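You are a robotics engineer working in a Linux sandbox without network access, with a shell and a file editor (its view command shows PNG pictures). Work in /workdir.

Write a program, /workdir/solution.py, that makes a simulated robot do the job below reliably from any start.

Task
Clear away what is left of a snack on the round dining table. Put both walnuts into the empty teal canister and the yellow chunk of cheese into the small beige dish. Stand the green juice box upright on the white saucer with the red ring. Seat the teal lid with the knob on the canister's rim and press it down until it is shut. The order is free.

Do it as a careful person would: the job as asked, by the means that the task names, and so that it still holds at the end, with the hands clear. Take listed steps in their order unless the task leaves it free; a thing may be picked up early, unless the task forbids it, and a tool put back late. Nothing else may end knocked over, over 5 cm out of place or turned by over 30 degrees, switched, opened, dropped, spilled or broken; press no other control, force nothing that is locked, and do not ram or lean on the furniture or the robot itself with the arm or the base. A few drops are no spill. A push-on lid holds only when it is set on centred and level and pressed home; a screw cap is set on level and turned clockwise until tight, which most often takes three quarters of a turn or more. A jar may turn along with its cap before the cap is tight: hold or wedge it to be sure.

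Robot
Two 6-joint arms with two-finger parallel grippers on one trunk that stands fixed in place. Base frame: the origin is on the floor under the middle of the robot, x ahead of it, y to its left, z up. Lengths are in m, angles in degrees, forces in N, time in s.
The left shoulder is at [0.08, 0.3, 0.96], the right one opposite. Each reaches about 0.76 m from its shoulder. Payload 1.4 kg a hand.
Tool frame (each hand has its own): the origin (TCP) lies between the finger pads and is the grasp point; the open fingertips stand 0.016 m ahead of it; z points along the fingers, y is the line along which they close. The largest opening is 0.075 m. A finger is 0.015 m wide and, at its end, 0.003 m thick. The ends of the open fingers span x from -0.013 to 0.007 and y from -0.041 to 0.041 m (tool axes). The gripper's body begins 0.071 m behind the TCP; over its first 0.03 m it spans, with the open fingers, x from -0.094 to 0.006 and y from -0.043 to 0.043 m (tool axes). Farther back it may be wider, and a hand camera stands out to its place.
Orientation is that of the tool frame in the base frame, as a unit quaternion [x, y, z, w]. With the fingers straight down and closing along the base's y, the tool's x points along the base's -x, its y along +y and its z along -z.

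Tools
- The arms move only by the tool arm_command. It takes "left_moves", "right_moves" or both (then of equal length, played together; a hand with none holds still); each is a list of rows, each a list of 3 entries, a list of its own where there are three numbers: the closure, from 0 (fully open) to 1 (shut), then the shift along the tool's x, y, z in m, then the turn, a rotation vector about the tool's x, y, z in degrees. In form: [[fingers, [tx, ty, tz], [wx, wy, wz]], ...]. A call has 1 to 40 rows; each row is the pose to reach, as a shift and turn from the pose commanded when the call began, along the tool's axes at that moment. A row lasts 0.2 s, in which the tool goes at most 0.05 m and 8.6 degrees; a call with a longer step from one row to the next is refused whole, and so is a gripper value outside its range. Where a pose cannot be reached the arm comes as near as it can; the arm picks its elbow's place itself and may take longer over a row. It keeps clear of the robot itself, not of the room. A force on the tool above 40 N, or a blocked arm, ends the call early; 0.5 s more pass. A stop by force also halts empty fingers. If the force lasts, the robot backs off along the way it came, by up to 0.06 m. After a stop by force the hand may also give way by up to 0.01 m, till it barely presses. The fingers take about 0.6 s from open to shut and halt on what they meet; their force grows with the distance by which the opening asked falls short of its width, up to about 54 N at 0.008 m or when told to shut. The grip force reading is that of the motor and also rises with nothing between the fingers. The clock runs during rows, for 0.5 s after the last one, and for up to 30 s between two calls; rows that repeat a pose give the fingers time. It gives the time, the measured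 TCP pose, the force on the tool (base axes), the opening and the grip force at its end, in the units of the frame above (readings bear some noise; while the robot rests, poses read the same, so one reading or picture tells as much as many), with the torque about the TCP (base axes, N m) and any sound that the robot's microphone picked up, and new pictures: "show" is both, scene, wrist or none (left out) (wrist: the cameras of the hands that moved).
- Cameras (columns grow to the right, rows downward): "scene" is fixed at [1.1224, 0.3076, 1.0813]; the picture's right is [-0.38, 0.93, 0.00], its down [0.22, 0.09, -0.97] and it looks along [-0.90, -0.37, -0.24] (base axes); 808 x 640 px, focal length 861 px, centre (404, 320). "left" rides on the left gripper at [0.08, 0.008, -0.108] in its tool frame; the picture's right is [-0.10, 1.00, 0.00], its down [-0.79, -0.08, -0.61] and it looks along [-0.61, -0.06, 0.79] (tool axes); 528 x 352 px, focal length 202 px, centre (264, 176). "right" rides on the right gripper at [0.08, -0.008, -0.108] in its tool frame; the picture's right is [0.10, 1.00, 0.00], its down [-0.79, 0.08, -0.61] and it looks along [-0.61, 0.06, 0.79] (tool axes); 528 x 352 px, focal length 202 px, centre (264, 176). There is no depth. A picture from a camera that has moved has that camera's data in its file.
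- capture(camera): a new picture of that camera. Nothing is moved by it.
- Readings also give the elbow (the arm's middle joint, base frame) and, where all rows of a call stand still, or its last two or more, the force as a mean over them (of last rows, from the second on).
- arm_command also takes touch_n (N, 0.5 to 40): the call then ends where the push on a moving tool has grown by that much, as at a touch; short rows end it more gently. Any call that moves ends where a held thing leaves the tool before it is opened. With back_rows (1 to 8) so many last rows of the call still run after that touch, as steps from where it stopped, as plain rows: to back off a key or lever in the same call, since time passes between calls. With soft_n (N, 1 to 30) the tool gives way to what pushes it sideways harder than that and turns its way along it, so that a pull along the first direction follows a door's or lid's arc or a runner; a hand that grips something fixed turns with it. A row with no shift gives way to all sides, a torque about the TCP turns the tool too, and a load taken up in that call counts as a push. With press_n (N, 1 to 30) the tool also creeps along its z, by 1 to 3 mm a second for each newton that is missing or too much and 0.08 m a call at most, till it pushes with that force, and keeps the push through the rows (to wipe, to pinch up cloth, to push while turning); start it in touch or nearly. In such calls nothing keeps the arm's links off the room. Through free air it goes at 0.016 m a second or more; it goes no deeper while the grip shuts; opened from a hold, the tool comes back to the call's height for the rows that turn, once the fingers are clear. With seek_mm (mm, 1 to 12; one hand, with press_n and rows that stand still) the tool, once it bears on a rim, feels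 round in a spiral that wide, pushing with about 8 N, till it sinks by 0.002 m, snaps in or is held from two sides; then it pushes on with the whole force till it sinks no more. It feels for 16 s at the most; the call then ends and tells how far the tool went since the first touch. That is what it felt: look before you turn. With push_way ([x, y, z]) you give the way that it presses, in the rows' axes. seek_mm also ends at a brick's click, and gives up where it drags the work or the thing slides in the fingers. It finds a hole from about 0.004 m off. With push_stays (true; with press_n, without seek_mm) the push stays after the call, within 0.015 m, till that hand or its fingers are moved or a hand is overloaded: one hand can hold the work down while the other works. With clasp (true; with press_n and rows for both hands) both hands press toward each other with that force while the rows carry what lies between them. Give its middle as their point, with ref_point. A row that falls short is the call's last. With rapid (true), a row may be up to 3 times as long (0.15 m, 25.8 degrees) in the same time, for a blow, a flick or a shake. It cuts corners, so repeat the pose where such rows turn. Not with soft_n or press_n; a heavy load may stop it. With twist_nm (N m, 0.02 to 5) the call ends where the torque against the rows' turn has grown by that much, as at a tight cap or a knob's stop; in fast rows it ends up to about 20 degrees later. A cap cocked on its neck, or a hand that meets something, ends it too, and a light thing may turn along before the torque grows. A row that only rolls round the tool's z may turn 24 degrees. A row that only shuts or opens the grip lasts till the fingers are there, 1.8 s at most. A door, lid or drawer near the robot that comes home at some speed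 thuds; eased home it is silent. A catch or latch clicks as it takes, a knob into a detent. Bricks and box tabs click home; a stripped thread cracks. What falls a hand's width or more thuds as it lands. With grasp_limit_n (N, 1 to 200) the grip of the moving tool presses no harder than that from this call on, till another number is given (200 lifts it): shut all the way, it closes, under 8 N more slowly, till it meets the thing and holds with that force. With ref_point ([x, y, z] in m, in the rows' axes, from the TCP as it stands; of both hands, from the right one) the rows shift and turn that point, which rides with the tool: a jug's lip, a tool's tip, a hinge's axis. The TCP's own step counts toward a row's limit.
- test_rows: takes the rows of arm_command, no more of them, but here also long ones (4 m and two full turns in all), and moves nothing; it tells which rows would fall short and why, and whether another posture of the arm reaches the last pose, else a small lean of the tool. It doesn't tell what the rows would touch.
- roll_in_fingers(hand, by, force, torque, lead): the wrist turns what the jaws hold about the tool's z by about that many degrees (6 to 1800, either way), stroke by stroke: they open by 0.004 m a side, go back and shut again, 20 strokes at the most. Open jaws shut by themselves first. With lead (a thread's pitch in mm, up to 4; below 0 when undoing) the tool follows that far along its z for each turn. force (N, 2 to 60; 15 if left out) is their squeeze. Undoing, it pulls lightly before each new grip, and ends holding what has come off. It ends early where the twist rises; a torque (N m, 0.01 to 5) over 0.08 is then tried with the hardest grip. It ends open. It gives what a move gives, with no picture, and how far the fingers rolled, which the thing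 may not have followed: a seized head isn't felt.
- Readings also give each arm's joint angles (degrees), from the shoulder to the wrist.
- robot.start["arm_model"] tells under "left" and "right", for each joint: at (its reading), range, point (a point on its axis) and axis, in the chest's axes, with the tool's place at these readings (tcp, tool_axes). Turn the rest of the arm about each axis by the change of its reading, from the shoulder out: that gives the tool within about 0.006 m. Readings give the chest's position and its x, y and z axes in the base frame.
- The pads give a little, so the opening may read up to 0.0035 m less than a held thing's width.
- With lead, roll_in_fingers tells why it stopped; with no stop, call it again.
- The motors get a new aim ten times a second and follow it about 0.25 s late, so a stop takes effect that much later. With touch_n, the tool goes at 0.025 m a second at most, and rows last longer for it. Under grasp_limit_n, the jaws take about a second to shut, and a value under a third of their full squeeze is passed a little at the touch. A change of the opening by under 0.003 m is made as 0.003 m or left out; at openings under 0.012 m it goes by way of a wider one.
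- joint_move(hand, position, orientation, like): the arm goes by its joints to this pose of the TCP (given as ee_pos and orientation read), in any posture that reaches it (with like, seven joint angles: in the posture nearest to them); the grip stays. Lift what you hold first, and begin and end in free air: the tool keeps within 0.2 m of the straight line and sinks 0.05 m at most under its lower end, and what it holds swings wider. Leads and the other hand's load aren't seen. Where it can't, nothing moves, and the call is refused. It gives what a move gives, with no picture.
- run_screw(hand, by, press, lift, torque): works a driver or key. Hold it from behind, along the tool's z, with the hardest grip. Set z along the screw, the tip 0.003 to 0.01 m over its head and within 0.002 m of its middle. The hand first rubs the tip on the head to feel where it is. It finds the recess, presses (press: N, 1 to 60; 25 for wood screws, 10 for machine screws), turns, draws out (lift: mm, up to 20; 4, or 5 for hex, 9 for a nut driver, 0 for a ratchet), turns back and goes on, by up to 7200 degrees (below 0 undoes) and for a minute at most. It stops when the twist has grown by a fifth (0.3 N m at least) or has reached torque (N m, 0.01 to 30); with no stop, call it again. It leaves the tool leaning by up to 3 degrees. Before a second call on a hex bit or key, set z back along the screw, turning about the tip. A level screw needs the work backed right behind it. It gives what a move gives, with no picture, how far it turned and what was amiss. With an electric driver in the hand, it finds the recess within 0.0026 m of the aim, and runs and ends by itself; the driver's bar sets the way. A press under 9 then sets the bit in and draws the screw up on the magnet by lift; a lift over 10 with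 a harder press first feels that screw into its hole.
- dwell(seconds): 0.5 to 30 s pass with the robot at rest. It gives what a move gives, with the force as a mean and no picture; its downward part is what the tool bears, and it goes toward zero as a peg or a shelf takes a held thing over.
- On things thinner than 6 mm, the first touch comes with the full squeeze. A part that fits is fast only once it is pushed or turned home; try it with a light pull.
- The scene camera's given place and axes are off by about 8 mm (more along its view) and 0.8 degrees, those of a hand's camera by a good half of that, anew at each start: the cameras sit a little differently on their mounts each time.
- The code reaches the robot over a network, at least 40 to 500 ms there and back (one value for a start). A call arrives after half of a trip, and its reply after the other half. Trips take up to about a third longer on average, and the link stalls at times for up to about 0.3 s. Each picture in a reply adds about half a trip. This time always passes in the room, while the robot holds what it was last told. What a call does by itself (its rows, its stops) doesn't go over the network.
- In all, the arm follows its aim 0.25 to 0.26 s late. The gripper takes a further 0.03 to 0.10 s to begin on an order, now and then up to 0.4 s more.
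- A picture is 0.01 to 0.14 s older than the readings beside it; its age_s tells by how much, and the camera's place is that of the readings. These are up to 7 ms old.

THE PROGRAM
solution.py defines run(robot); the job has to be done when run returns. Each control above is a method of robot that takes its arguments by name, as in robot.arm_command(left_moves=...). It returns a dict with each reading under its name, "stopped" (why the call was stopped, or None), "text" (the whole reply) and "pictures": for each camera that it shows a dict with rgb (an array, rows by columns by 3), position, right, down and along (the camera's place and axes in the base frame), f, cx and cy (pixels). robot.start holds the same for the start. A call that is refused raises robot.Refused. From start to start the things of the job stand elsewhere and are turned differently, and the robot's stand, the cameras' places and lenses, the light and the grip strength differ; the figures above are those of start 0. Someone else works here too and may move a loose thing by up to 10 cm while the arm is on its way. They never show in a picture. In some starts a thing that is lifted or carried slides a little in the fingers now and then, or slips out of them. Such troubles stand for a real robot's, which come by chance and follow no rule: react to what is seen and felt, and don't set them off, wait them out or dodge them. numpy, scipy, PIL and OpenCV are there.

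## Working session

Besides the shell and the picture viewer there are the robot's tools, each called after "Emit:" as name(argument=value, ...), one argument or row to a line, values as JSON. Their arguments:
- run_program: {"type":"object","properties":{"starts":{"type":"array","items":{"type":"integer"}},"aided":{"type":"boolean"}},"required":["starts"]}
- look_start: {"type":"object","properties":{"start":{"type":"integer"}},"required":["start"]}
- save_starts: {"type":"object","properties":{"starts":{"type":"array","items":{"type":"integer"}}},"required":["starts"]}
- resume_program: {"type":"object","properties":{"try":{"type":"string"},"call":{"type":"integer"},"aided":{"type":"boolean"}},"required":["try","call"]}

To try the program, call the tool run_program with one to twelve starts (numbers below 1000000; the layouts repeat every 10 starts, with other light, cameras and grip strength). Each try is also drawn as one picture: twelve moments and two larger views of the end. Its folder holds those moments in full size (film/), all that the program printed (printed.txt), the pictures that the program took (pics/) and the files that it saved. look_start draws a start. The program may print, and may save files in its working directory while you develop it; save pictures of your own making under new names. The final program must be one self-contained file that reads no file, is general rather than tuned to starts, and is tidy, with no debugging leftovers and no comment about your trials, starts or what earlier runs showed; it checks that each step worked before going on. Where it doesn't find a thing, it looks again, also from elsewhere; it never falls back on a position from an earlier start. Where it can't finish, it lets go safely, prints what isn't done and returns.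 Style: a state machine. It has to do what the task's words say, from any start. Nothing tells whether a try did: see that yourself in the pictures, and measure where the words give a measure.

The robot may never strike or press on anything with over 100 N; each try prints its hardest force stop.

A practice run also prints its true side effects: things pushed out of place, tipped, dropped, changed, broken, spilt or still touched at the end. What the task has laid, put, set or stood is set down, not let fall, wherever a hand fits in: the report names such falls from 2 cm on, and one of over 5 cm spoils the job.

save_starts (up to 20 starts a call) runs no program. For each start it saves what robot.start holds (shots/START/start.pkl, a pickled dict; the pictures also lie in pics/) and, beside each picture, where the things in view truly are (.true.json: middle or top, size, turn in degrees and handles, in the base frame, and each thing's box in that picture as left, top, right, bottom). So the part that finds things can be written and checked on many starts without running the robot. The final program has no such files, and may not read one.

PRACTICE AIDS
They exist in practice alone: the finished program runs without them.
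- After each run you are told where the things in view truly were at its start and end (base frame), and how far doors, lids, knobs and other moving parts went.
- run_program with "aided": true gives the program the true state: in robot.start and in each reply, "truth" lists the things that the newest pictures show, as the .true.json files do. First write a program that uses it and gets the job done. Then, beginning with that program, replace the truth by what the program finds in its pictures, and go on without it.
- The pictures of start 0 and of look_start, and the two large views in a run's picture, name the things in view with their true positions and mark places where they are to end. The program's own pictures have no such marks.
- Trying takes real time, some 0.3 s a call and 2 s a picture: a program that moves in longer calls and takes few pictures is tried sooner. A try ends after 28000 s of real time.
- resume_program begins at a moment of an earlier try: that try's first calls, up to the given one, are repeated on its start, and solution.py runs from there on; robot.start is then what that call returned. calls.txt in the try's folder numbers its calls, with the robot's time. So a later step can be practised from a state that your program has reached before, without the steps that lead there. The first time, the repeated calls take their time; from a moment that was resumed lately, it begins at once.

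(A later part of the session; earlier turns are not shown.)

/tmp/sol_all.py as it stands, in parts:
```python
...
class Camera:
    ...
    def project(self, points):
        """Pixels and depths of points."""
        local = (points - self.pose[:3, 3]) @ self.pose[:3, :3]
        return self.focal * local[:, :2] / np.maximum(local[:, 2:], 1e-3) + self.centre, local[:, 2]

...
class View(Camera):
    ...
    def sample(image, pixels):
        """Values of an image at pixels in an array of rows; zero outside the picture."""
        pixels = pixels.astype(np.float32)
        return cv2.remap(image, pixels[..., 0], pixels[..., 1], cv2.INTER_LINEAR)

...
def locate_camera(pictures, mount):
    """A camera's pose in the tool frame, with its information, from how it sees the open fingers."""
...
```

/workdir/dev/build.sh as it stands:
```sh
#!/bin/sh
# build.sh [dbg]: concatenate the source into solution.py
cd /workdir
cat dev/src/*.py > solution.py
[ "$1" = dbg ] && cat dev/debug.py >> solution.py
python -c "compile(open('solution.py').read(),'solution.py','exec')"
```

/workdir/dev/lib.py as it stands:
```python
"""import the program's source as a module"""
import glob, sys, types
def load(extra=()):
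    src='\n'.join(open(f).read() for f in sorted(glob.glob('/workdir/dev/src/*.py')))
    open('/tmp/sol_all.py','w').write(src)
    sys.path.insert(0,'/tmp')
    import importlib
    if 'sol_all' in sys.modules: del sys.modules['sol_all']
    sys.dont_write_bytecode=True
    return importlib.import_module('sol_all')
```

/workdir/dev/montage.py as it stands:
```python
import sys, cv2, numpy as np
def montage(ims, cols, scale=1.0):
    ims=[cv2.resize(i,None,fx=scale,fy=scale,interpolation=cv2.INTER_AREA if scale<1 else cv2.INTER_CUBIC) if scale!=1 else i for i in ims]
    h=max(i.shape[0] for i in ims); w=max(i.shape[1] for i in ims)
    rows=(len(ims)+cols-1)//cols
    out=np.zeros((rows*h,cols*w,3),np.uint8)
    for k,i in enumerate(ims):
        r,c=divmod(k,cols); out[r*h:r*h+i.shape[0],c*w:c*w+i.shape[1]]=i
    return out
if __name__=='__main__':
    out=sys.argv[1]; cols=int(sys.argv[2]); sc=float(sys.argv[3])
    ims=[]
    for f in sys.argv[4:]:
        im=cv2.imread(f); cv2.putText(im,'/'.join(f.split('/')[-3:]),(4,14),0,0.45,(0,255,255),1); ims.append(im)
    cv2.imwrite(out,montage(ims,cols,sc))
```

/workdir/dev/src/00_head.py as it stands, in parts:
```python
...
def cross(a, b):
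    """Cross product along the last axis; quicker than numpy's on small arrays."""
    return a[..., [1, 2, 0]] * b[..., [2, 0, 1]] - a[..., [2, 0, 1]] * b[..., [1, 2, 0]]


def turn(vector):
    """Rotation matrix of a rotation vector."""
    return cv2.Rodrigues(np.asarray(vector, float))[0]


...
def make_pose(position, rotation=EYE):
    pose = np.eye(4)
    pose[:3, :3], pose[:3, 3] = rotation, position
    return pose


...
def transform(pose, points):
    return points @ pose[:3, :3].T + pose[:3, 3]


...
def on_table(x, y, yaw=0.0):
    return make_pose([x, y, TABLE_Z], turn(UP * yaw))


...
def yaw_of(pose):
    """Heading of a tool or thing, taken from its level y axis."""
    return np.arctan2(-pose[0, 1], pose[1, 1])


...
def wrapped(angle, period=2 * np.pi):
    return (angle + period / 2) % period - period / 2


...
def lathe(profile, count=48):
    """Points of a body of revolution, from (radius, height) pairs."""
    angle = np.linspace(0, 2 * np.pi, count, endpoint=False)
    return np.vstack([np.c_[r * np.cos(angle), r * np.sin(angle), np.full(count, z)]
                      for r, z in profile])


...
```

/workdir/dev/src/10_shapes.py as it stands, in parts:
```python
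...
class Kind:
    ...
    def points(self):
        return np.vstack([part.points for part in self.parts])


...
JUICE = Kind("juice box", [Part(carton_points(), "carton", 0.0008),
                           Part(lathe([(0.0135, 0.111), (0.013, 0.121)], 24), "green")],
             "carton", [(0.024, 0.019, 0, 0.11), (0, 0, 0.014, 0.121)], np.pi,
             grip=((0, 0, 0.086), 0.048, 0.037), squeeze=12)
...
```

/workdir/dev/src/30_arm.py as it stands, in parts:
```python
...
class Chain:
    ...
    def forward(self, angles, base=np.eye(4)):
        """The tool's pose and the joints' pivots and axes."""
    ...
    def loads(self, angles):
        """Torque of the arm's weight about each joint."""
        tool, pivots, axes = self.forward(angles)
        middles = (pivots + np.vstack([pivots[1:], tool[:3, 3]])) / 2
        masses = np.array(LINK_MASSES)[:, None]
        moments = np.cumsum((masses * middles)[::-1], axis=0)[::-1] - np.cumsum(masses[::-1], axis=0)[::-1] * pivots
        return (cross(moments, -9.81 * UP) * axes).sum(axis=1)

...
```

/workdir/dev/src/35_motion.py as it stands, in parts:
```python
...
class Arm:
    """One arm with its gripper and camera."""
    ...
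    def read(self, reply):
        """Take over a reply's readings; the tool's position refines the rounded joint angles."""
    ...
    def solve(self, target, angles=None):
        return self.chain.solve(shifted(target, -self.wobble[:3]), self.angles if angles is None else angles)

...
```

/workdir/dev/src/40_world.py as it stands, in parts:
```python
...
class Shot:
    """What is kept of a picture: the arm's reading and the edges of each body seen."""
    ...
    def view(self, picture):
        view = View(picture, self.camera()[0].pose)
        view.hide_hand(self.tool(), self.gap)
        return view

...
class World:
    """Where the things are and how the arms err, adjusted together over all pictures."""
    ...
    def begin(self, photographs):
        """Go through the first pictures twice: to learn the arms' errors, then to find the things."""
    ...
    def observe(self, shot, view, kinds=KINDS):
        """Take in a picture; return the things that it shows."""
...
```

View /tmp/m.png

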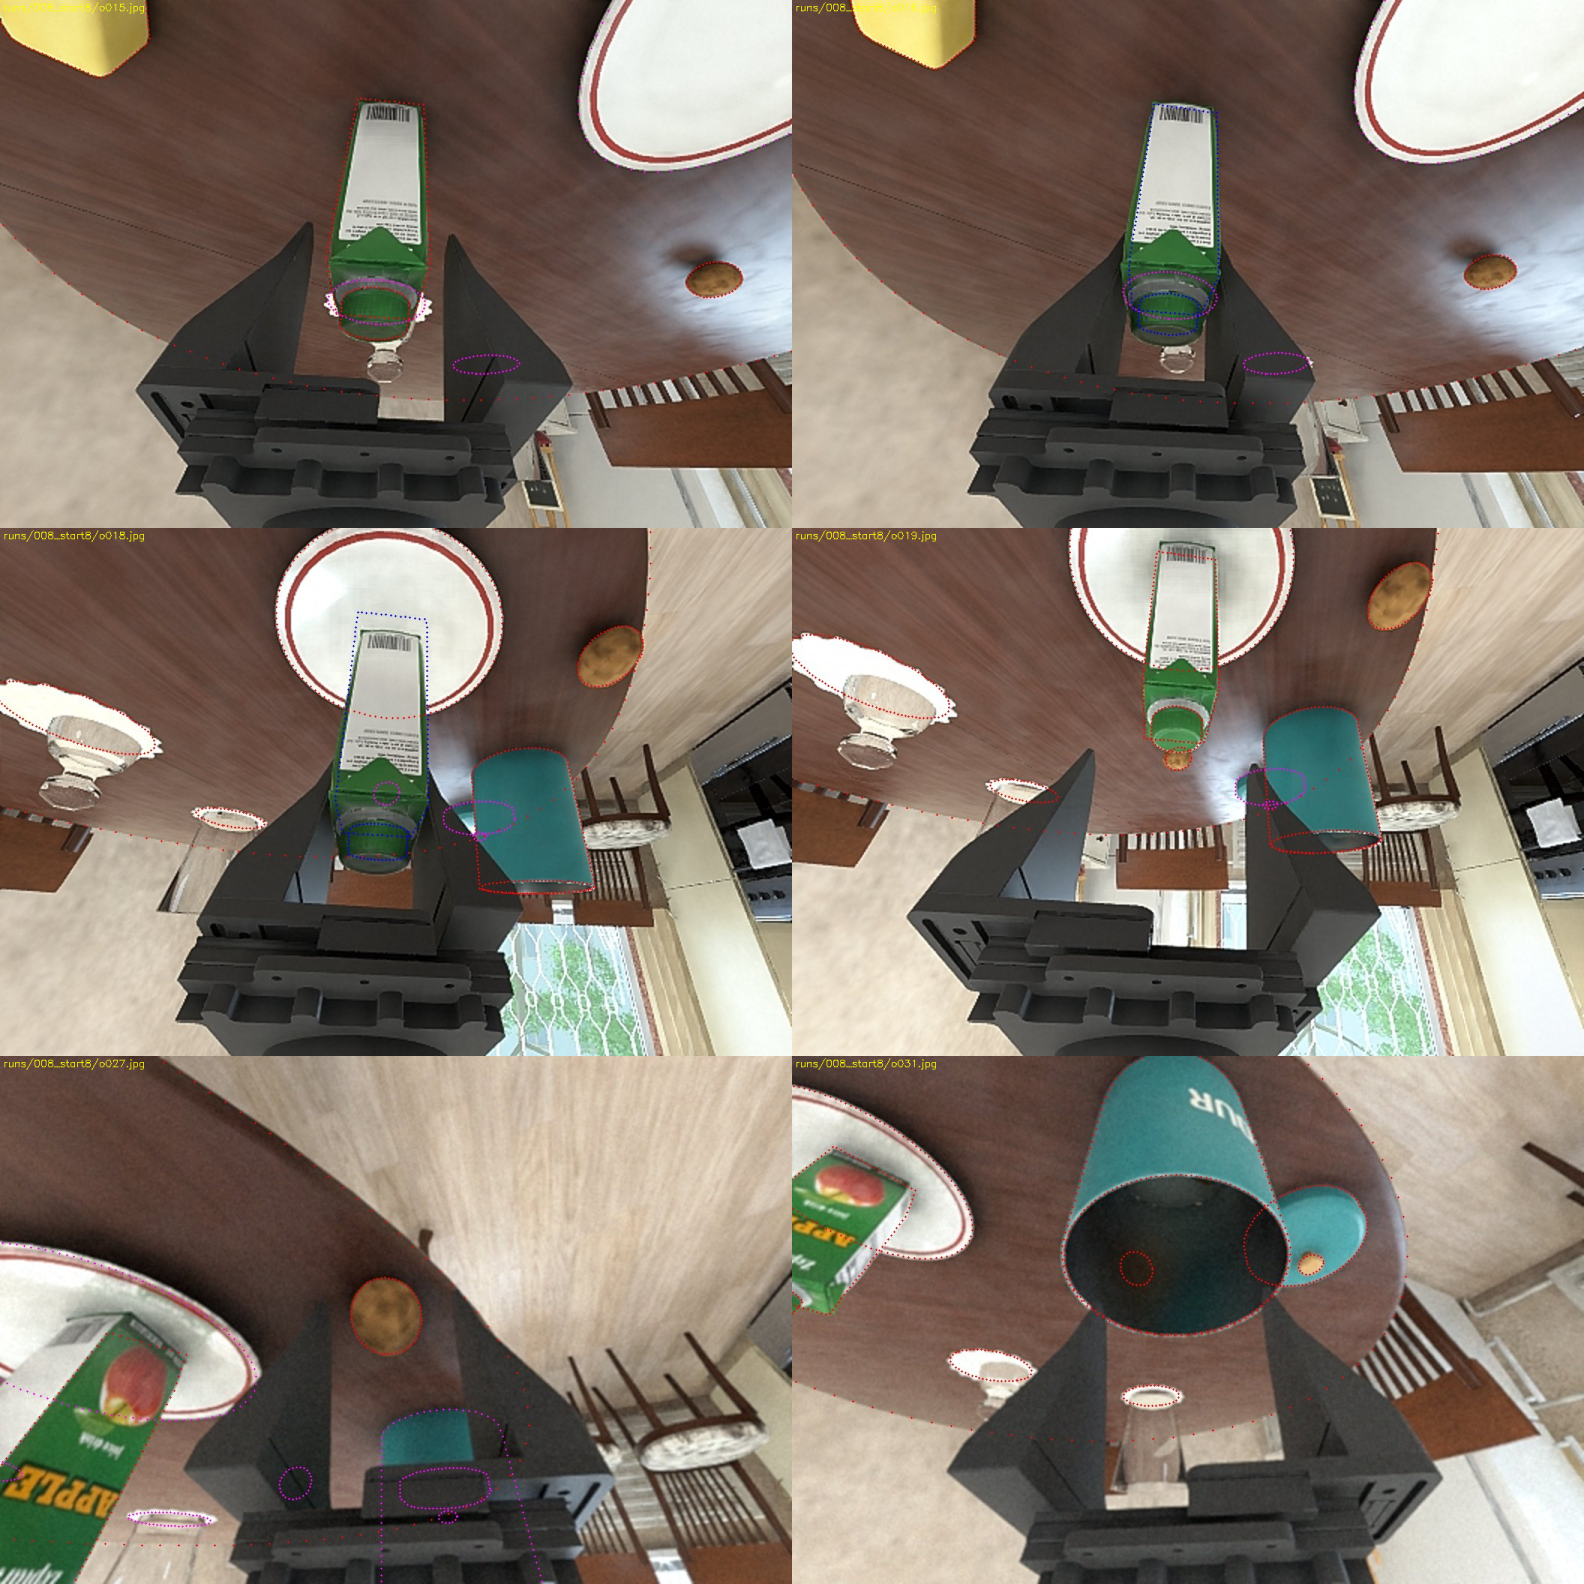

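```bash
cd /workdir
cat > dev/ident.py <<'EOF'
import sys, pickle; sys.path.insert(0,'/workdir/dev')
import numpy as np
from lib import load
S=load(); globals().update({k:v for k,v in vars(S).items() if not k.startswith('__')})
np.set_printoptions(precision=2,suppress=True,linewidth=200)
class R: pass
def rows(path):
    start,log=pickle.load(open(path,'rb')); r=R(); r.start=start
    arms={s:Arm(r,s) for s in ('left','right')}; cmd={s:None for s in arms}; out=[]
    for i,(name,kw,rep) in enumerate(log):
        if name=='capture' or isinstance(rep,str): continue
        if name=='joint_move':
            s=kw['hand']; cmd[s]=make_pose(kw['position'],Rotation.from_quat(kw['orientation']).as_matrix()); n=0
        elif name=='arm_command':
            s='left' if 'left_moves' in kw else 'right'; row=kw[s+'_moves'][-1]; n=len(kw[s+'_moves'])
            if cmd[s] is not None: cmd[s]=cmd[s]@make_pose(row[1],turn(np.radians(row[2])))
            if rep['stopped'] or 'press_n' in kw: cmd[s]=None
        else: n=-1
        if name=='dwell':
            if not out: continue
            s=out[-1]['s']
        a=arms[s]; a.read(rep)
        if cmd[s] is None: continue
        qc=a.chain.solve(cmd[s],a.angles,False)
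        if qc is None: continue
        tool,piv,ax=a.chain.forward(a.angles); J=np.c_[cross(ax,tool[:3,3]-piv),ax]
        tau=J@np.r_[rep.get(s+'_mean force',rep[s+'_force']),rep[s+'_wrist_torque']]
        out.append(dict(i=i,s=s,name=name,n=n,q=a.angles,qc=qc,tau=tau,gap=a.gap,closure=kw.get(s+'_moves',[[None]])[-1][0],Jz=J[:,2]))
    return out
if __name__=='__main__':
    o=rows(sys.argv[1])
    for s in ('left','right'):
        E=np.array([r['qc']-r['q'] for r in o if r['s']==s]); T=np.array([r['tau'] for r in o if r['s']==s])
        for j in range(6):
            k,b=np.polyfit(E[:,j],T[:,j],1); print(s,j,f'k {k:.1f} b {b:.3f} res {np.std(T[:,j]-k*E[:,j]-b):.3f} sdT {T[:,j].std():.3f}')
    prev={}
    for r in o:
        if int(sys.argv[2])<=r['i']<int(sys.argv[3]):
            p=prev.get(r['s'],r); print(r['i'],r['s'][0],r['name'][:5],r['n'],'dq',np.degrees(r['q']-p['q']),'dcmd',np.degrees(r['qc']-p['qc']),'lead',np.degrees(r['qc']-r['q']))
        prev[r['s']]=r
EOF
python dev/ident.py runs/008_start8/log.pkl 45 100 | sed 's/ \+/ /g'
```

```text
left 0 k -19.7 b -0.005 res 0.170 sdT 0.177
left 1 k -12.6 b 0.015 res 0.560 sdT 0.572
left 2 k -94.3 b 0.044 res 0.859 sdT 1.105
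left 3 k -20.4 b 0.015 res 0.766 sdT 0.776
left 4 k 3.2 b -0.011 res 0.086 sdT 0.088
left 5 k -7.5 b 0.011 res 0.061 sdT 0.073
right 0 k -16.9 b -0.034 res 0.202 sdT 0.207
right 1 k -44.2 b 0.091 res 0.552 sdT 0.857
right 2 k -102.9 b -0.013 res 0.757 sdT 1.047
right 3 k 9.7 b 0.107 res 0.660 sdT 0.665
right 4 k -2.1 b 0.025 res 0.098 sdT 0.099
right 5 k -5.4 b -0.002 res 0.055 sdT 0.059
45 l joint 0 dq [ 1.87 0.77 -0.63 5.3 1.22 3.2 ] dcmd [ 2.33 1.75 -1.42 4.91 2.22 4.37] lead [ 0.25 0.37 -0.43 0.24 0.41 0.58]
46 r arm_c 1 dq [-0.1 -0.01 0.09 0.29 0. -0. ] dcmd [-0. -0. 0. -0. 0. -0.] lead [-0.1 -0.39 0.15 0.25 -0.41 -0.12]
47 r arm_c 18 dq [ 52.69 19.76 -0.69 -33.76 3.9 20.5 ] dcmd [ 52.99 20.74 -0.39 -34.36 4.67 20.6 ] lead [ 0.2 0.59 0.45 -0.35 0.36 -0.02]
48 r dwell -1 dq [-0.02 0.01 0.11 0. 0.01 -0. ] dcmd [ 0. 0. -0. 0. 0. 0.] lead [ 0.22 0.57 0.33 -0.36 0.35 -0.02]
50 r arm_c 1 dq [ 0.02 0.02 0.01 -0. 0.09 0. ] dcmd [ 0. 0. -0. 0. 0. 0.] lead [ 0.2 0.55 0.33 -0.35 0.26 -0.02]
51 r arm_c 10 dq [ 0.25 5.73 7.96 -13.7 -0.02 -0.2 ] dcmd [ 0.22 5.79 8.07 -13.68 0.04 -0.17] lead [ 0.17 0.62 0.44 -0.33 0.32 -0. ]
52 r dwell -1 dq [ 0.01 0.01 0.01 0. -0. 0. ] dcmd [ 0. 0. -0. 0. -0. 0.] lead [ 0.16 0.62 0.43 -0.33 0.33 -0. ]
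54 r arm_c 1 dq [-0.05 0.42 0.02 -0.19 0.22 0.29] dcmd [-0.1 0.44 -0.28 -0.2 0.03 0.42] lead [ 0.11 0.63 0.13 -0.35 0.14 0.12]
55 r arm_c 1 dq [ 0.05 0.08 -0.02 -0.11 -0.12 -0.09] dcmd [ 0.01 0.02 -0.46 -0.01 -0.61 -0.6 ] lead [ 0.07 0.57 -0.31 -0.25 -0.34 -0.39]
56 r arm_c 1 dq [-0.05 -0.04 -0.16 0.31 -0.08 -0.21] dcmd [-0.12 -0.22 -0.16 0.51 -0.07 -0.09] lead [-0. 0.39 -0.32 -0.05 -0.33 -0.27]
57 r arm_c 3 dq [-0.05 0.09 -0.25 0.06 -0.12 -0.19] dcmd [-0. 0. -0. 0. -0. 0.] lead [ 0.05 0.3 -0.06 -0.1 -0.21 -0.07]
58 r arm_c 5 dq [ 0. -2.09 -2.67 6.22 -0.1 -0.1 ] dcmd [-0.03 -3.79 -3.37 6.35 -0.01 -0.03] lead [ 0.02 -1.4 -0.76 0.02 -0.12 0. ]
59 r dwell -1 dq [-0. -0.02 -0.01 -0. 0. -0. ] dcmd [ 0. 0. -0. 0. -0. 0.] lead [ 0.03 -1.38 -0.75 0.02 -0.12 0. ]
61 r arm_c 17 dq [ 23.06 -7.48 8. -7.22 -4.98 -15.6 ] dcmd [ 23.32 -6.12 8.48 -7.91 -5.02 -15.59] lead [ 0.29 -0.03 -0.27 -0.68 -0.16 0.01]
62 r dwell -1 dq [ 0.03 0.02 0.11 -0.2 -0.01 0. ] dcmd [ 0. -0. 0. -0. 0. -0.] lead [ 0.26 -0.04 -0.38 -0.48 -0.15 0.01]
64 r arm_c 3 dq [ 0.29 -3.54 8.32 -10.87 0.2 1.2 ] dcmd [ 0.31 -4.92 8.65 -11.33 0.07 1.45] lead [ 0.27 -1.42 -0.05 -0.94 -0.28 0.26]
65 r arm_c 1 dq [ 0.04 -0.32 0. -0.19 -0.08 -0.11] dcmd [ 0.01 -0.44 -0.8 -0.09 -0.15 -0.05] lead [ 0.25 -1.54 -0.85 -0.85 -0.35 0.32]
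66 r arm_c 1 dq [-0.07 0.01 -0.3 -0. -0.11 0.2 ] dcmd [-0.12 -0. -0.32 -0. -0.07 0.07] lead [ 0.19 -1.55 -0.87 -0.84 -0.31 0.19]
67 r arm_c 1 dq [ 0.03 -0.07 -0.12 -0.02 -0.01 -0.1 ] dcmd [ 0.04 -0. -0. -0. 0.09 -0.62] lead [ 0.21 -1.48 -0.76 -0.82 -0.21 -0.34]
68 r arm_c 1 dq [ 0.02 0.03 -0.04 0.1 0.09 -0.1 ] dcmd [ 0.02 -0. 0. -0. 0.17 -0.04] lead [ 0.2 -1.51 -0.72 -0.92 -0.13 -0.28]
69 r dwell -1 dq [ 0. -0.02 -0.02 0.03 0. 0.1 ] dcmd [ 0. 0. -0. 0. 0. 0.] lead [ 0.2 -1.49 -0.7 -0.94 -0.13 -0.38]
71 r arm_c 1 dq [-0.29 -0.01 -0.13 -0.12 -0.3 0.4 ] dcmd [-0.53 0.14 -0.29 -0.27 -0.51 0.94] lead [-0.04 -1.35 -0.86 -1.1 -0.34 0.16]
72 r arm_c 1 dq [ 0.22 0.06 -0.26 -0.04 -0.07 -0.21] dcmd [ 0.3 -0. -0.02 -0. -0.06 -0.6 ] lead [ 0.04 -1.41 -0.62 -1.06 -0.34 -0.23]
73 r arm_c 1 dq [-0.17 -0.12 0.03 0.03 -0.01 0. ] dcmd [-0.3 0. 0.47 0. 0.06 0.3 ] lead [-0.09 -1.29 -0.18 -1.09 -0.26 0.07]
74 r arm_c 1 dq [ 0.12 0.06 0.16 -0.08 -0.01 0.1 ] dcmd [ 0.2 -0. 0.28 -0. 0.02 0.28] lead [-0.02 -1.35 -0.06 -1.01 -0.23 0.25]
75 r arm_c 5 dq [ 0.04 2.97 2.63 -4.34 -0.11 0. ] dcmd [-0.01 4.3 2.87 -5.23 0.06 0.02] lead [-0.06 -0.01 0.18 -1.91 -0.06 0.26]
76 r arm_c 1 dq [-0.15 -0.03 -0.09 -0.39 0.42 -0.01] dcmd [-0.09 -1.1 -0.8 0. 0.51 0.01] lead [-0.01 -1.08 -0.53 -1.52 0.03 0.28]
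77 r arm_c 1 dq [ 0.23 -0.08 -0.11 -0.21 -0.21 0.3 ] dcmd [ 0.26 -0.44 -0.13 -0. -0.56 0.02] lead [ 0.02 -1.43 -0.55 -1.31 -0.31 -0.01]
78 r arm_c 1 dq [-0.29 -0.11 0.01 -0.29 -0.1 -0.3 ] dcmd [-0.3 -0. -0.02 -0. -0.03 -0.58] lead [ 0.01 -1.32 -0.57 -1.02 -0.24 -0.29]
79 r arm_c 1 dq [ 0.17 -0.03 0.01 -0.21 0.01 -0.1 ] dcmd [ 0.3 -0. -0.03 -0. 0.28 0.01] lead [ 0.14 -1.29 -0.61 -0.8 0.03 -0.17]
80 r arm_c 2 dq [ 0.04 -0.34 -0.49 -0.18 -0.02 -0.1 ] dcmd [-0. 0. -0. 0. -0. -0.] lead [ 0.1 -0.95 -0.13 -0.63 0.04 -0.07]
81 r arm_c 7 dq [-0.08 -5.29 -5.98 11.02 0.03 -0.01] dcmd [-0.12 -5.28 -6.25 12.14 -0.06 -0.11] lead [ 0.06 -0.94 -0.4 0.5 -0.05 -0.17]
82 r arm_c 1 dq [-0.05 -0.01 -0.21 0.29 -0.02 0. ] dcmd [-0. 0. -0. 0. -0. -0.] lead [ 0.11 -0.93 -0.18 0.21 -0.03 -0.18]
83 r dwell -1 dq [-0.01 -0. -0.01 -0. 0. -0. ] dcmd [-0. 0. -0. 0. -0. -0.] lead [ 0.11 -0.93 -0.17 0.21 -0.03 -0.18]
85 r arm_c 1 dq [-0.01 -0.01 -0.1 0.01 0. -0. ] dcmd [-0. 0. -0. 0. -0. -0.] lead [ 0.13 -0.91 -0.07 0.21 -0.04 -0.18]
86 r arm_c 24 dq [-40.78 2.58 14.9 -2.69 7.39 20.4 ] dcmd [-40.96 4.38 14.87 -2.86 7.85 20.92] lead [-0.06 0.89 -0.11 0.03 0.42 0.35]
87 r dwell -1 dq [-0.01 0.12 -0. -0.01 0.01 -0. ] dcmd [ 0. -0.01 0.01 -0. 0. -0. ] lead [-0.04 0.76 -0.09 0.04 0.41 0.35]
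89 r arm_c 1 dq [-0.01 0. -0.03 0.08 0.01 0. ] dcmd [-0. 0. 0. -0. -0. 0.] lead [-0.03 0.75 -0.07 -0.03 0.41 0.35]
90 r arm_c 6 dq [ 0.13 7.86 2.27 -9.61 0.48 0.3 ] dcmd [-0. 7.6 2.66 -9.98 0.11 -0.15] lead [-0.17 0.49 0.32 -0.41 0.04 -0.1 ]
91 r dwell -1 dq [ 0.09 0.01 0.01 0.01 0.01 -0. ] dcmd [ 0. -0. 0. -0. 0. 0.] lead [-0.25 0.49 0.31 -0.41 0.03 -0.1 ]
93 r arm_c 1 dq [-0.23 0.15 -0.04 -0.48 -0.49 -0.2 ] dcmd [-0.07 0.12 -0.84 -0.34 -0.65 -0.47] lead [-0.09 0.45 -0.49 -0.28 -0.13 -0.37]
94 r arm_c 1 dq [ 0.42 -0.03 -0.07 0.26 0.39 -0.1 ] dcmd [ 0.4 -0.49 -0.1 0.74 0.56 -0.07] lead [-0.1 -0.01 -0.53 0.2 0.03 -0.34]
95 r arm_c 1 dq [-0.13 -0.01 -0.28 -0.08 -0.08 0.09] dcmd [-0.3 -0.29 -0.04 -0.64 -0.56 0.07] lead [-0.27 -0.29 -0.28 -0.36 -0.44 -0.37]
96 r arm_c 1 dq [-0.26 -0.27 0.64 -0.18 -0.42 -0.1 ] dcmd [-0.12 -0.24 0.93 -0.04 -0.15 -0.07] lead [-0.12 -0.26 0.01 -0.22 -0.18 -0.34]
97 r arm_c 3 dq [ 0.09 0.01 0.01 0. 0.11 -0. ] dcmd [-0. -0. 0. -0. 0. -0.] lead [-0.21 -0.27 -0. -0.23 -0.28 -0.34]
98 r arm_c 5 dq [ 0.08 -4.79 -1.67 7.02 0.01 0.1 ] dcmd [-0.02 -5.43 -2.21 7.45 -0.01 -0.02] lead [-0.32 -0.91 -0.54 0.2 -0.3 -0.46]
99 r dwell -1 dq [-0.05 0.04 -0.03 0. -0.03 -0.09] dcmd [-0. 0. -0. 0. -0. -0.] lead [-0.27 -0.95 -0.51 0.2 -0.27 -0.36]
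```

```bash
cd /workdir; cat > dev/t_world.py <<'EOF'
import sys, pickle, time; sys.path.insert(0,'/workdir/dev')
import numpy as np, cv2
from lib import load
from montage import montage
S=load(); globals().update({k:v for k,v in vars(S).items() if not k.startswith('__')})
np.set_printoptions(precision=1,suppress=True,linewidth=160)
NAMES={'walnut':'walnut','canister':'canister','cheese':'cheese chunk','dish':'nut dish','juice box':'juice box','saucer':'saucer','lid':'lid','doily':'starched lace doily'}
class R: pass
def gauge(world,truth):
    A,B=[],[]
    for b in world.things:
        if b.kind.name in('canister','saucer','lid','walnut','cheese'):
            c=[t for t in truth if t['name']==NAMES[b.kind.name] and t['size'][0]>0.029]
            t=min(c,key=lambda t:np.linalg.norm(np.array(t['centre'][:2])-b.pose[:2,3]))
            if np.linalg.norm(np.array(t['centre'][:2])-b.pose[:2,3])<.03: A.append(t['centre'][:2]); B.append(b.pose[:2,3])
    A=np.array(A)@[1,1j]; B=np.array(B)@[1,1j]; k=np.polyfit(A,B,1)
    return k
def report(world,truth):
    k=gauge(world,truth); out=[f'scale {abs(k[0]):.4f}']
    for b in world.things:
        c=[t for t in truth if t['name']==NAMES[b.kind.name] and t['size'][0]>0.029]
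        if not c: out.append(f'{b.kind.name}:?'); continue
        z=complex(*b.pose[:2,3]); t=min(c,key=lambda t:abs(np.polyval(k,complex(*t['centre'][:2]))-z))
        d=(z-np.polyval(k,complex(*t['centre'][:2])))*1e3*np.exp(-1j*np.radians(t['yaw']))
        s=f"{b.kind.name}:({d.real:.1f},{d.imag:.1f}"
        if b.kind.period: s+=f",{np.degrees(wrapped(yaw_of(b.pose)-np.radians(t['yaw'])-np.angle(k[0]),np.pi)):.0f}°"
        out.append(s+')')
    return ' '.join(out)
def process(path,verbose=False):
    log=pickle.load(open(path,'rb'))
    r=R(); r.start=log[0]; truth=log[0]['truth']
    arms={s:Arm(r,s) for s in ('left','right')}
    for s,a in arms.items():
        a.mount,a.mount_information=locate_camera([e['pic'] for e in log[1:] if e['side']==s and e['tag']=='survey'],a.mount)
    world=World(list(arms.values())); items=[]
    for e in log[1:]:
        a=arms[e['side']]; a.read(e['reply']); p=e['pic']
        items.append((Shot(a,a.angles,a.chain.loads(a.angles),a.gap,Camera(None,p['f'],np.array([p['cx'],p['cy']])-.5)),p,e['tag']))
    world.begin([(s,p) for s,p,t in items if t=='survey']); print('survey',report(world,truth))
    for s,p,t in items:
        if t!='survey':
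            seen=world.observe(s,s.view(p))
            if verbose: print(t,[b.kind.name for b in seen],report(world,truth))
    print('all   ',report(world,truth))
    return world,items,truth
def crops(world,items,kind,pose,wire,n=12,size=330):
    out=[]
    for s,p,t in items:
        v=s.view(p); px,d=v.project(transform(pose,kind.points()))
        if d.min()<.03: continue
        lo,hi=px.min(0),px.max(0); c=(lo+hi)/2; w=(hi-lo).max()*1.15
        vis=v.sample(v.open,px[None]).mean()
        if vis<.7: continue
        k=size/w; M=np.array([[k,0,size/2-k*c[0]],[0,k,size/2-k*c[1]]])
        im=cv2.warpAffine(np.ascontiguousarray(p['rgb'][...,::-1]),M,(size,size),flags=cv2.INTER_CUBIC)
        for ring in wire:
            u=v.project(transform(pose,np.array(ring)))[0]@M[:,:2].T+M[:,2]
            cv2.polylines(im,[np.round(u*16).astype(np.int32)],True,(255,0,255),1,cv2.LINE_AA,4)
        out.append((w,im))
    return [im for w,im in sorted(out,key=lambda e:-e[0])[:n]]
if __name__=='__main__':
    ims=[]
    for n in (3,17,26):
        world,items,truth=process(f'runs/007_start{n}/log.pkl')
        k=gauge(world,truth); t=[t for t in truth if t['name']=='juice box'][0]; z=np.polyval(k,complex(*t['centre'][:2]))
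        pose=on_table(z.real,z.imag,np.radians(t['yaw'])+np.angle(k[0]))
        rect=lambda z,a=.024,b=.019:[(a,b,z),(-a,b,z),(-a,-b,z),(a,-b,z)]
        ims+=crops(world,items,JUICE,pose,[rect(0),rect(.1),lathe([(.0135,.121)],24)],4,390)
    cv2.imwrite('/tmp/m.png',montage(ims,4))
EOF
python dev/t_world.py
```

```text
survey scale 1.0070 lid:(1.1,-0.6) canister:(0.3,-0.2) saucer:(-1.2,0.2) dish:(0.1,-0.7) juice box:(-1.0,0.8,1°) walnut:(-0.6,-0.1,1°) walnut:(0.2,0.1,-22°) doily:(-6.1,287.3) doily:(-6.8,-3.3) cheese:(-0.4,-0.8,0°)
all    scale 1.0085 lid:(0.7,-1.3) canister:(0.1,0.1) saucer:(-1.2,0.4) dish:(-0.4,-0.9) walnut:(-0.7,0.3,2°) walnut:(0.9,0.0,0°) doily:(-7.2,-4.0) cheese:(-0.9,-0.4,-1°) doily:(-11.9,287.4) juice box:(-4.9,7.3,-89°)
survey scale 1.0074 saucer:(0.1,0.3) canister:(-0.3,-0.3) walnut:(-0.1,0.3,-2°) walnut:(1.0,-0.3,-18°) doily:(-4.9,-5.6) lid:(0.5,-0.4) cheese:(0.1,0.1,-2°) juice box:(-0.2,1.6,4°) doily:(-376.2,-133.8) dish:(-486.1,-163.5)
all    scale 1.0072 saucer:(-0.0,0.4) canister:(-0.2,-0.4) walnut:(-0.2,0.4,-2°) walnut:(1.6,-0.4,-10°) doily:(-4.3,-5.8) lid:(0.4,-0.4) cheese:(0.3,0.0,-1°) juice box:(-0.7,0.7,0°) doily:(-375.8,-134.7) dish:(-486.7,-162.7)
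survey scale 1.0078 canister:(0.1,-0.0) lid:(0.4,-0.1) dish:(0.1,-0.7) saucer:(0.5,-0.3) walnut:(-0.5,0.6,-1°) walnut:(1.0,-1.2,-6°) doily:(-6.6,-5.1) doily:(-359.2,-105.1) cheese:(-0.7,-0.8,1°) juice box:(0.1,-1.1,-1°)
all    scale 1.0066 canister:(0.2,0.0) lid:(0.4,-0.1) dish:(-0.3,-0.4) saucer:(0.6,-0.1) walnut:(-0.4,0.5,0°) walnut:(0.6,-1.2,-5°) doily:(-5.5,-4.4) doily:(-358.9,-104.2) cheese:(-0.6,-0.4,1°) juice box:(-0.1,-0.5,-0°)
```

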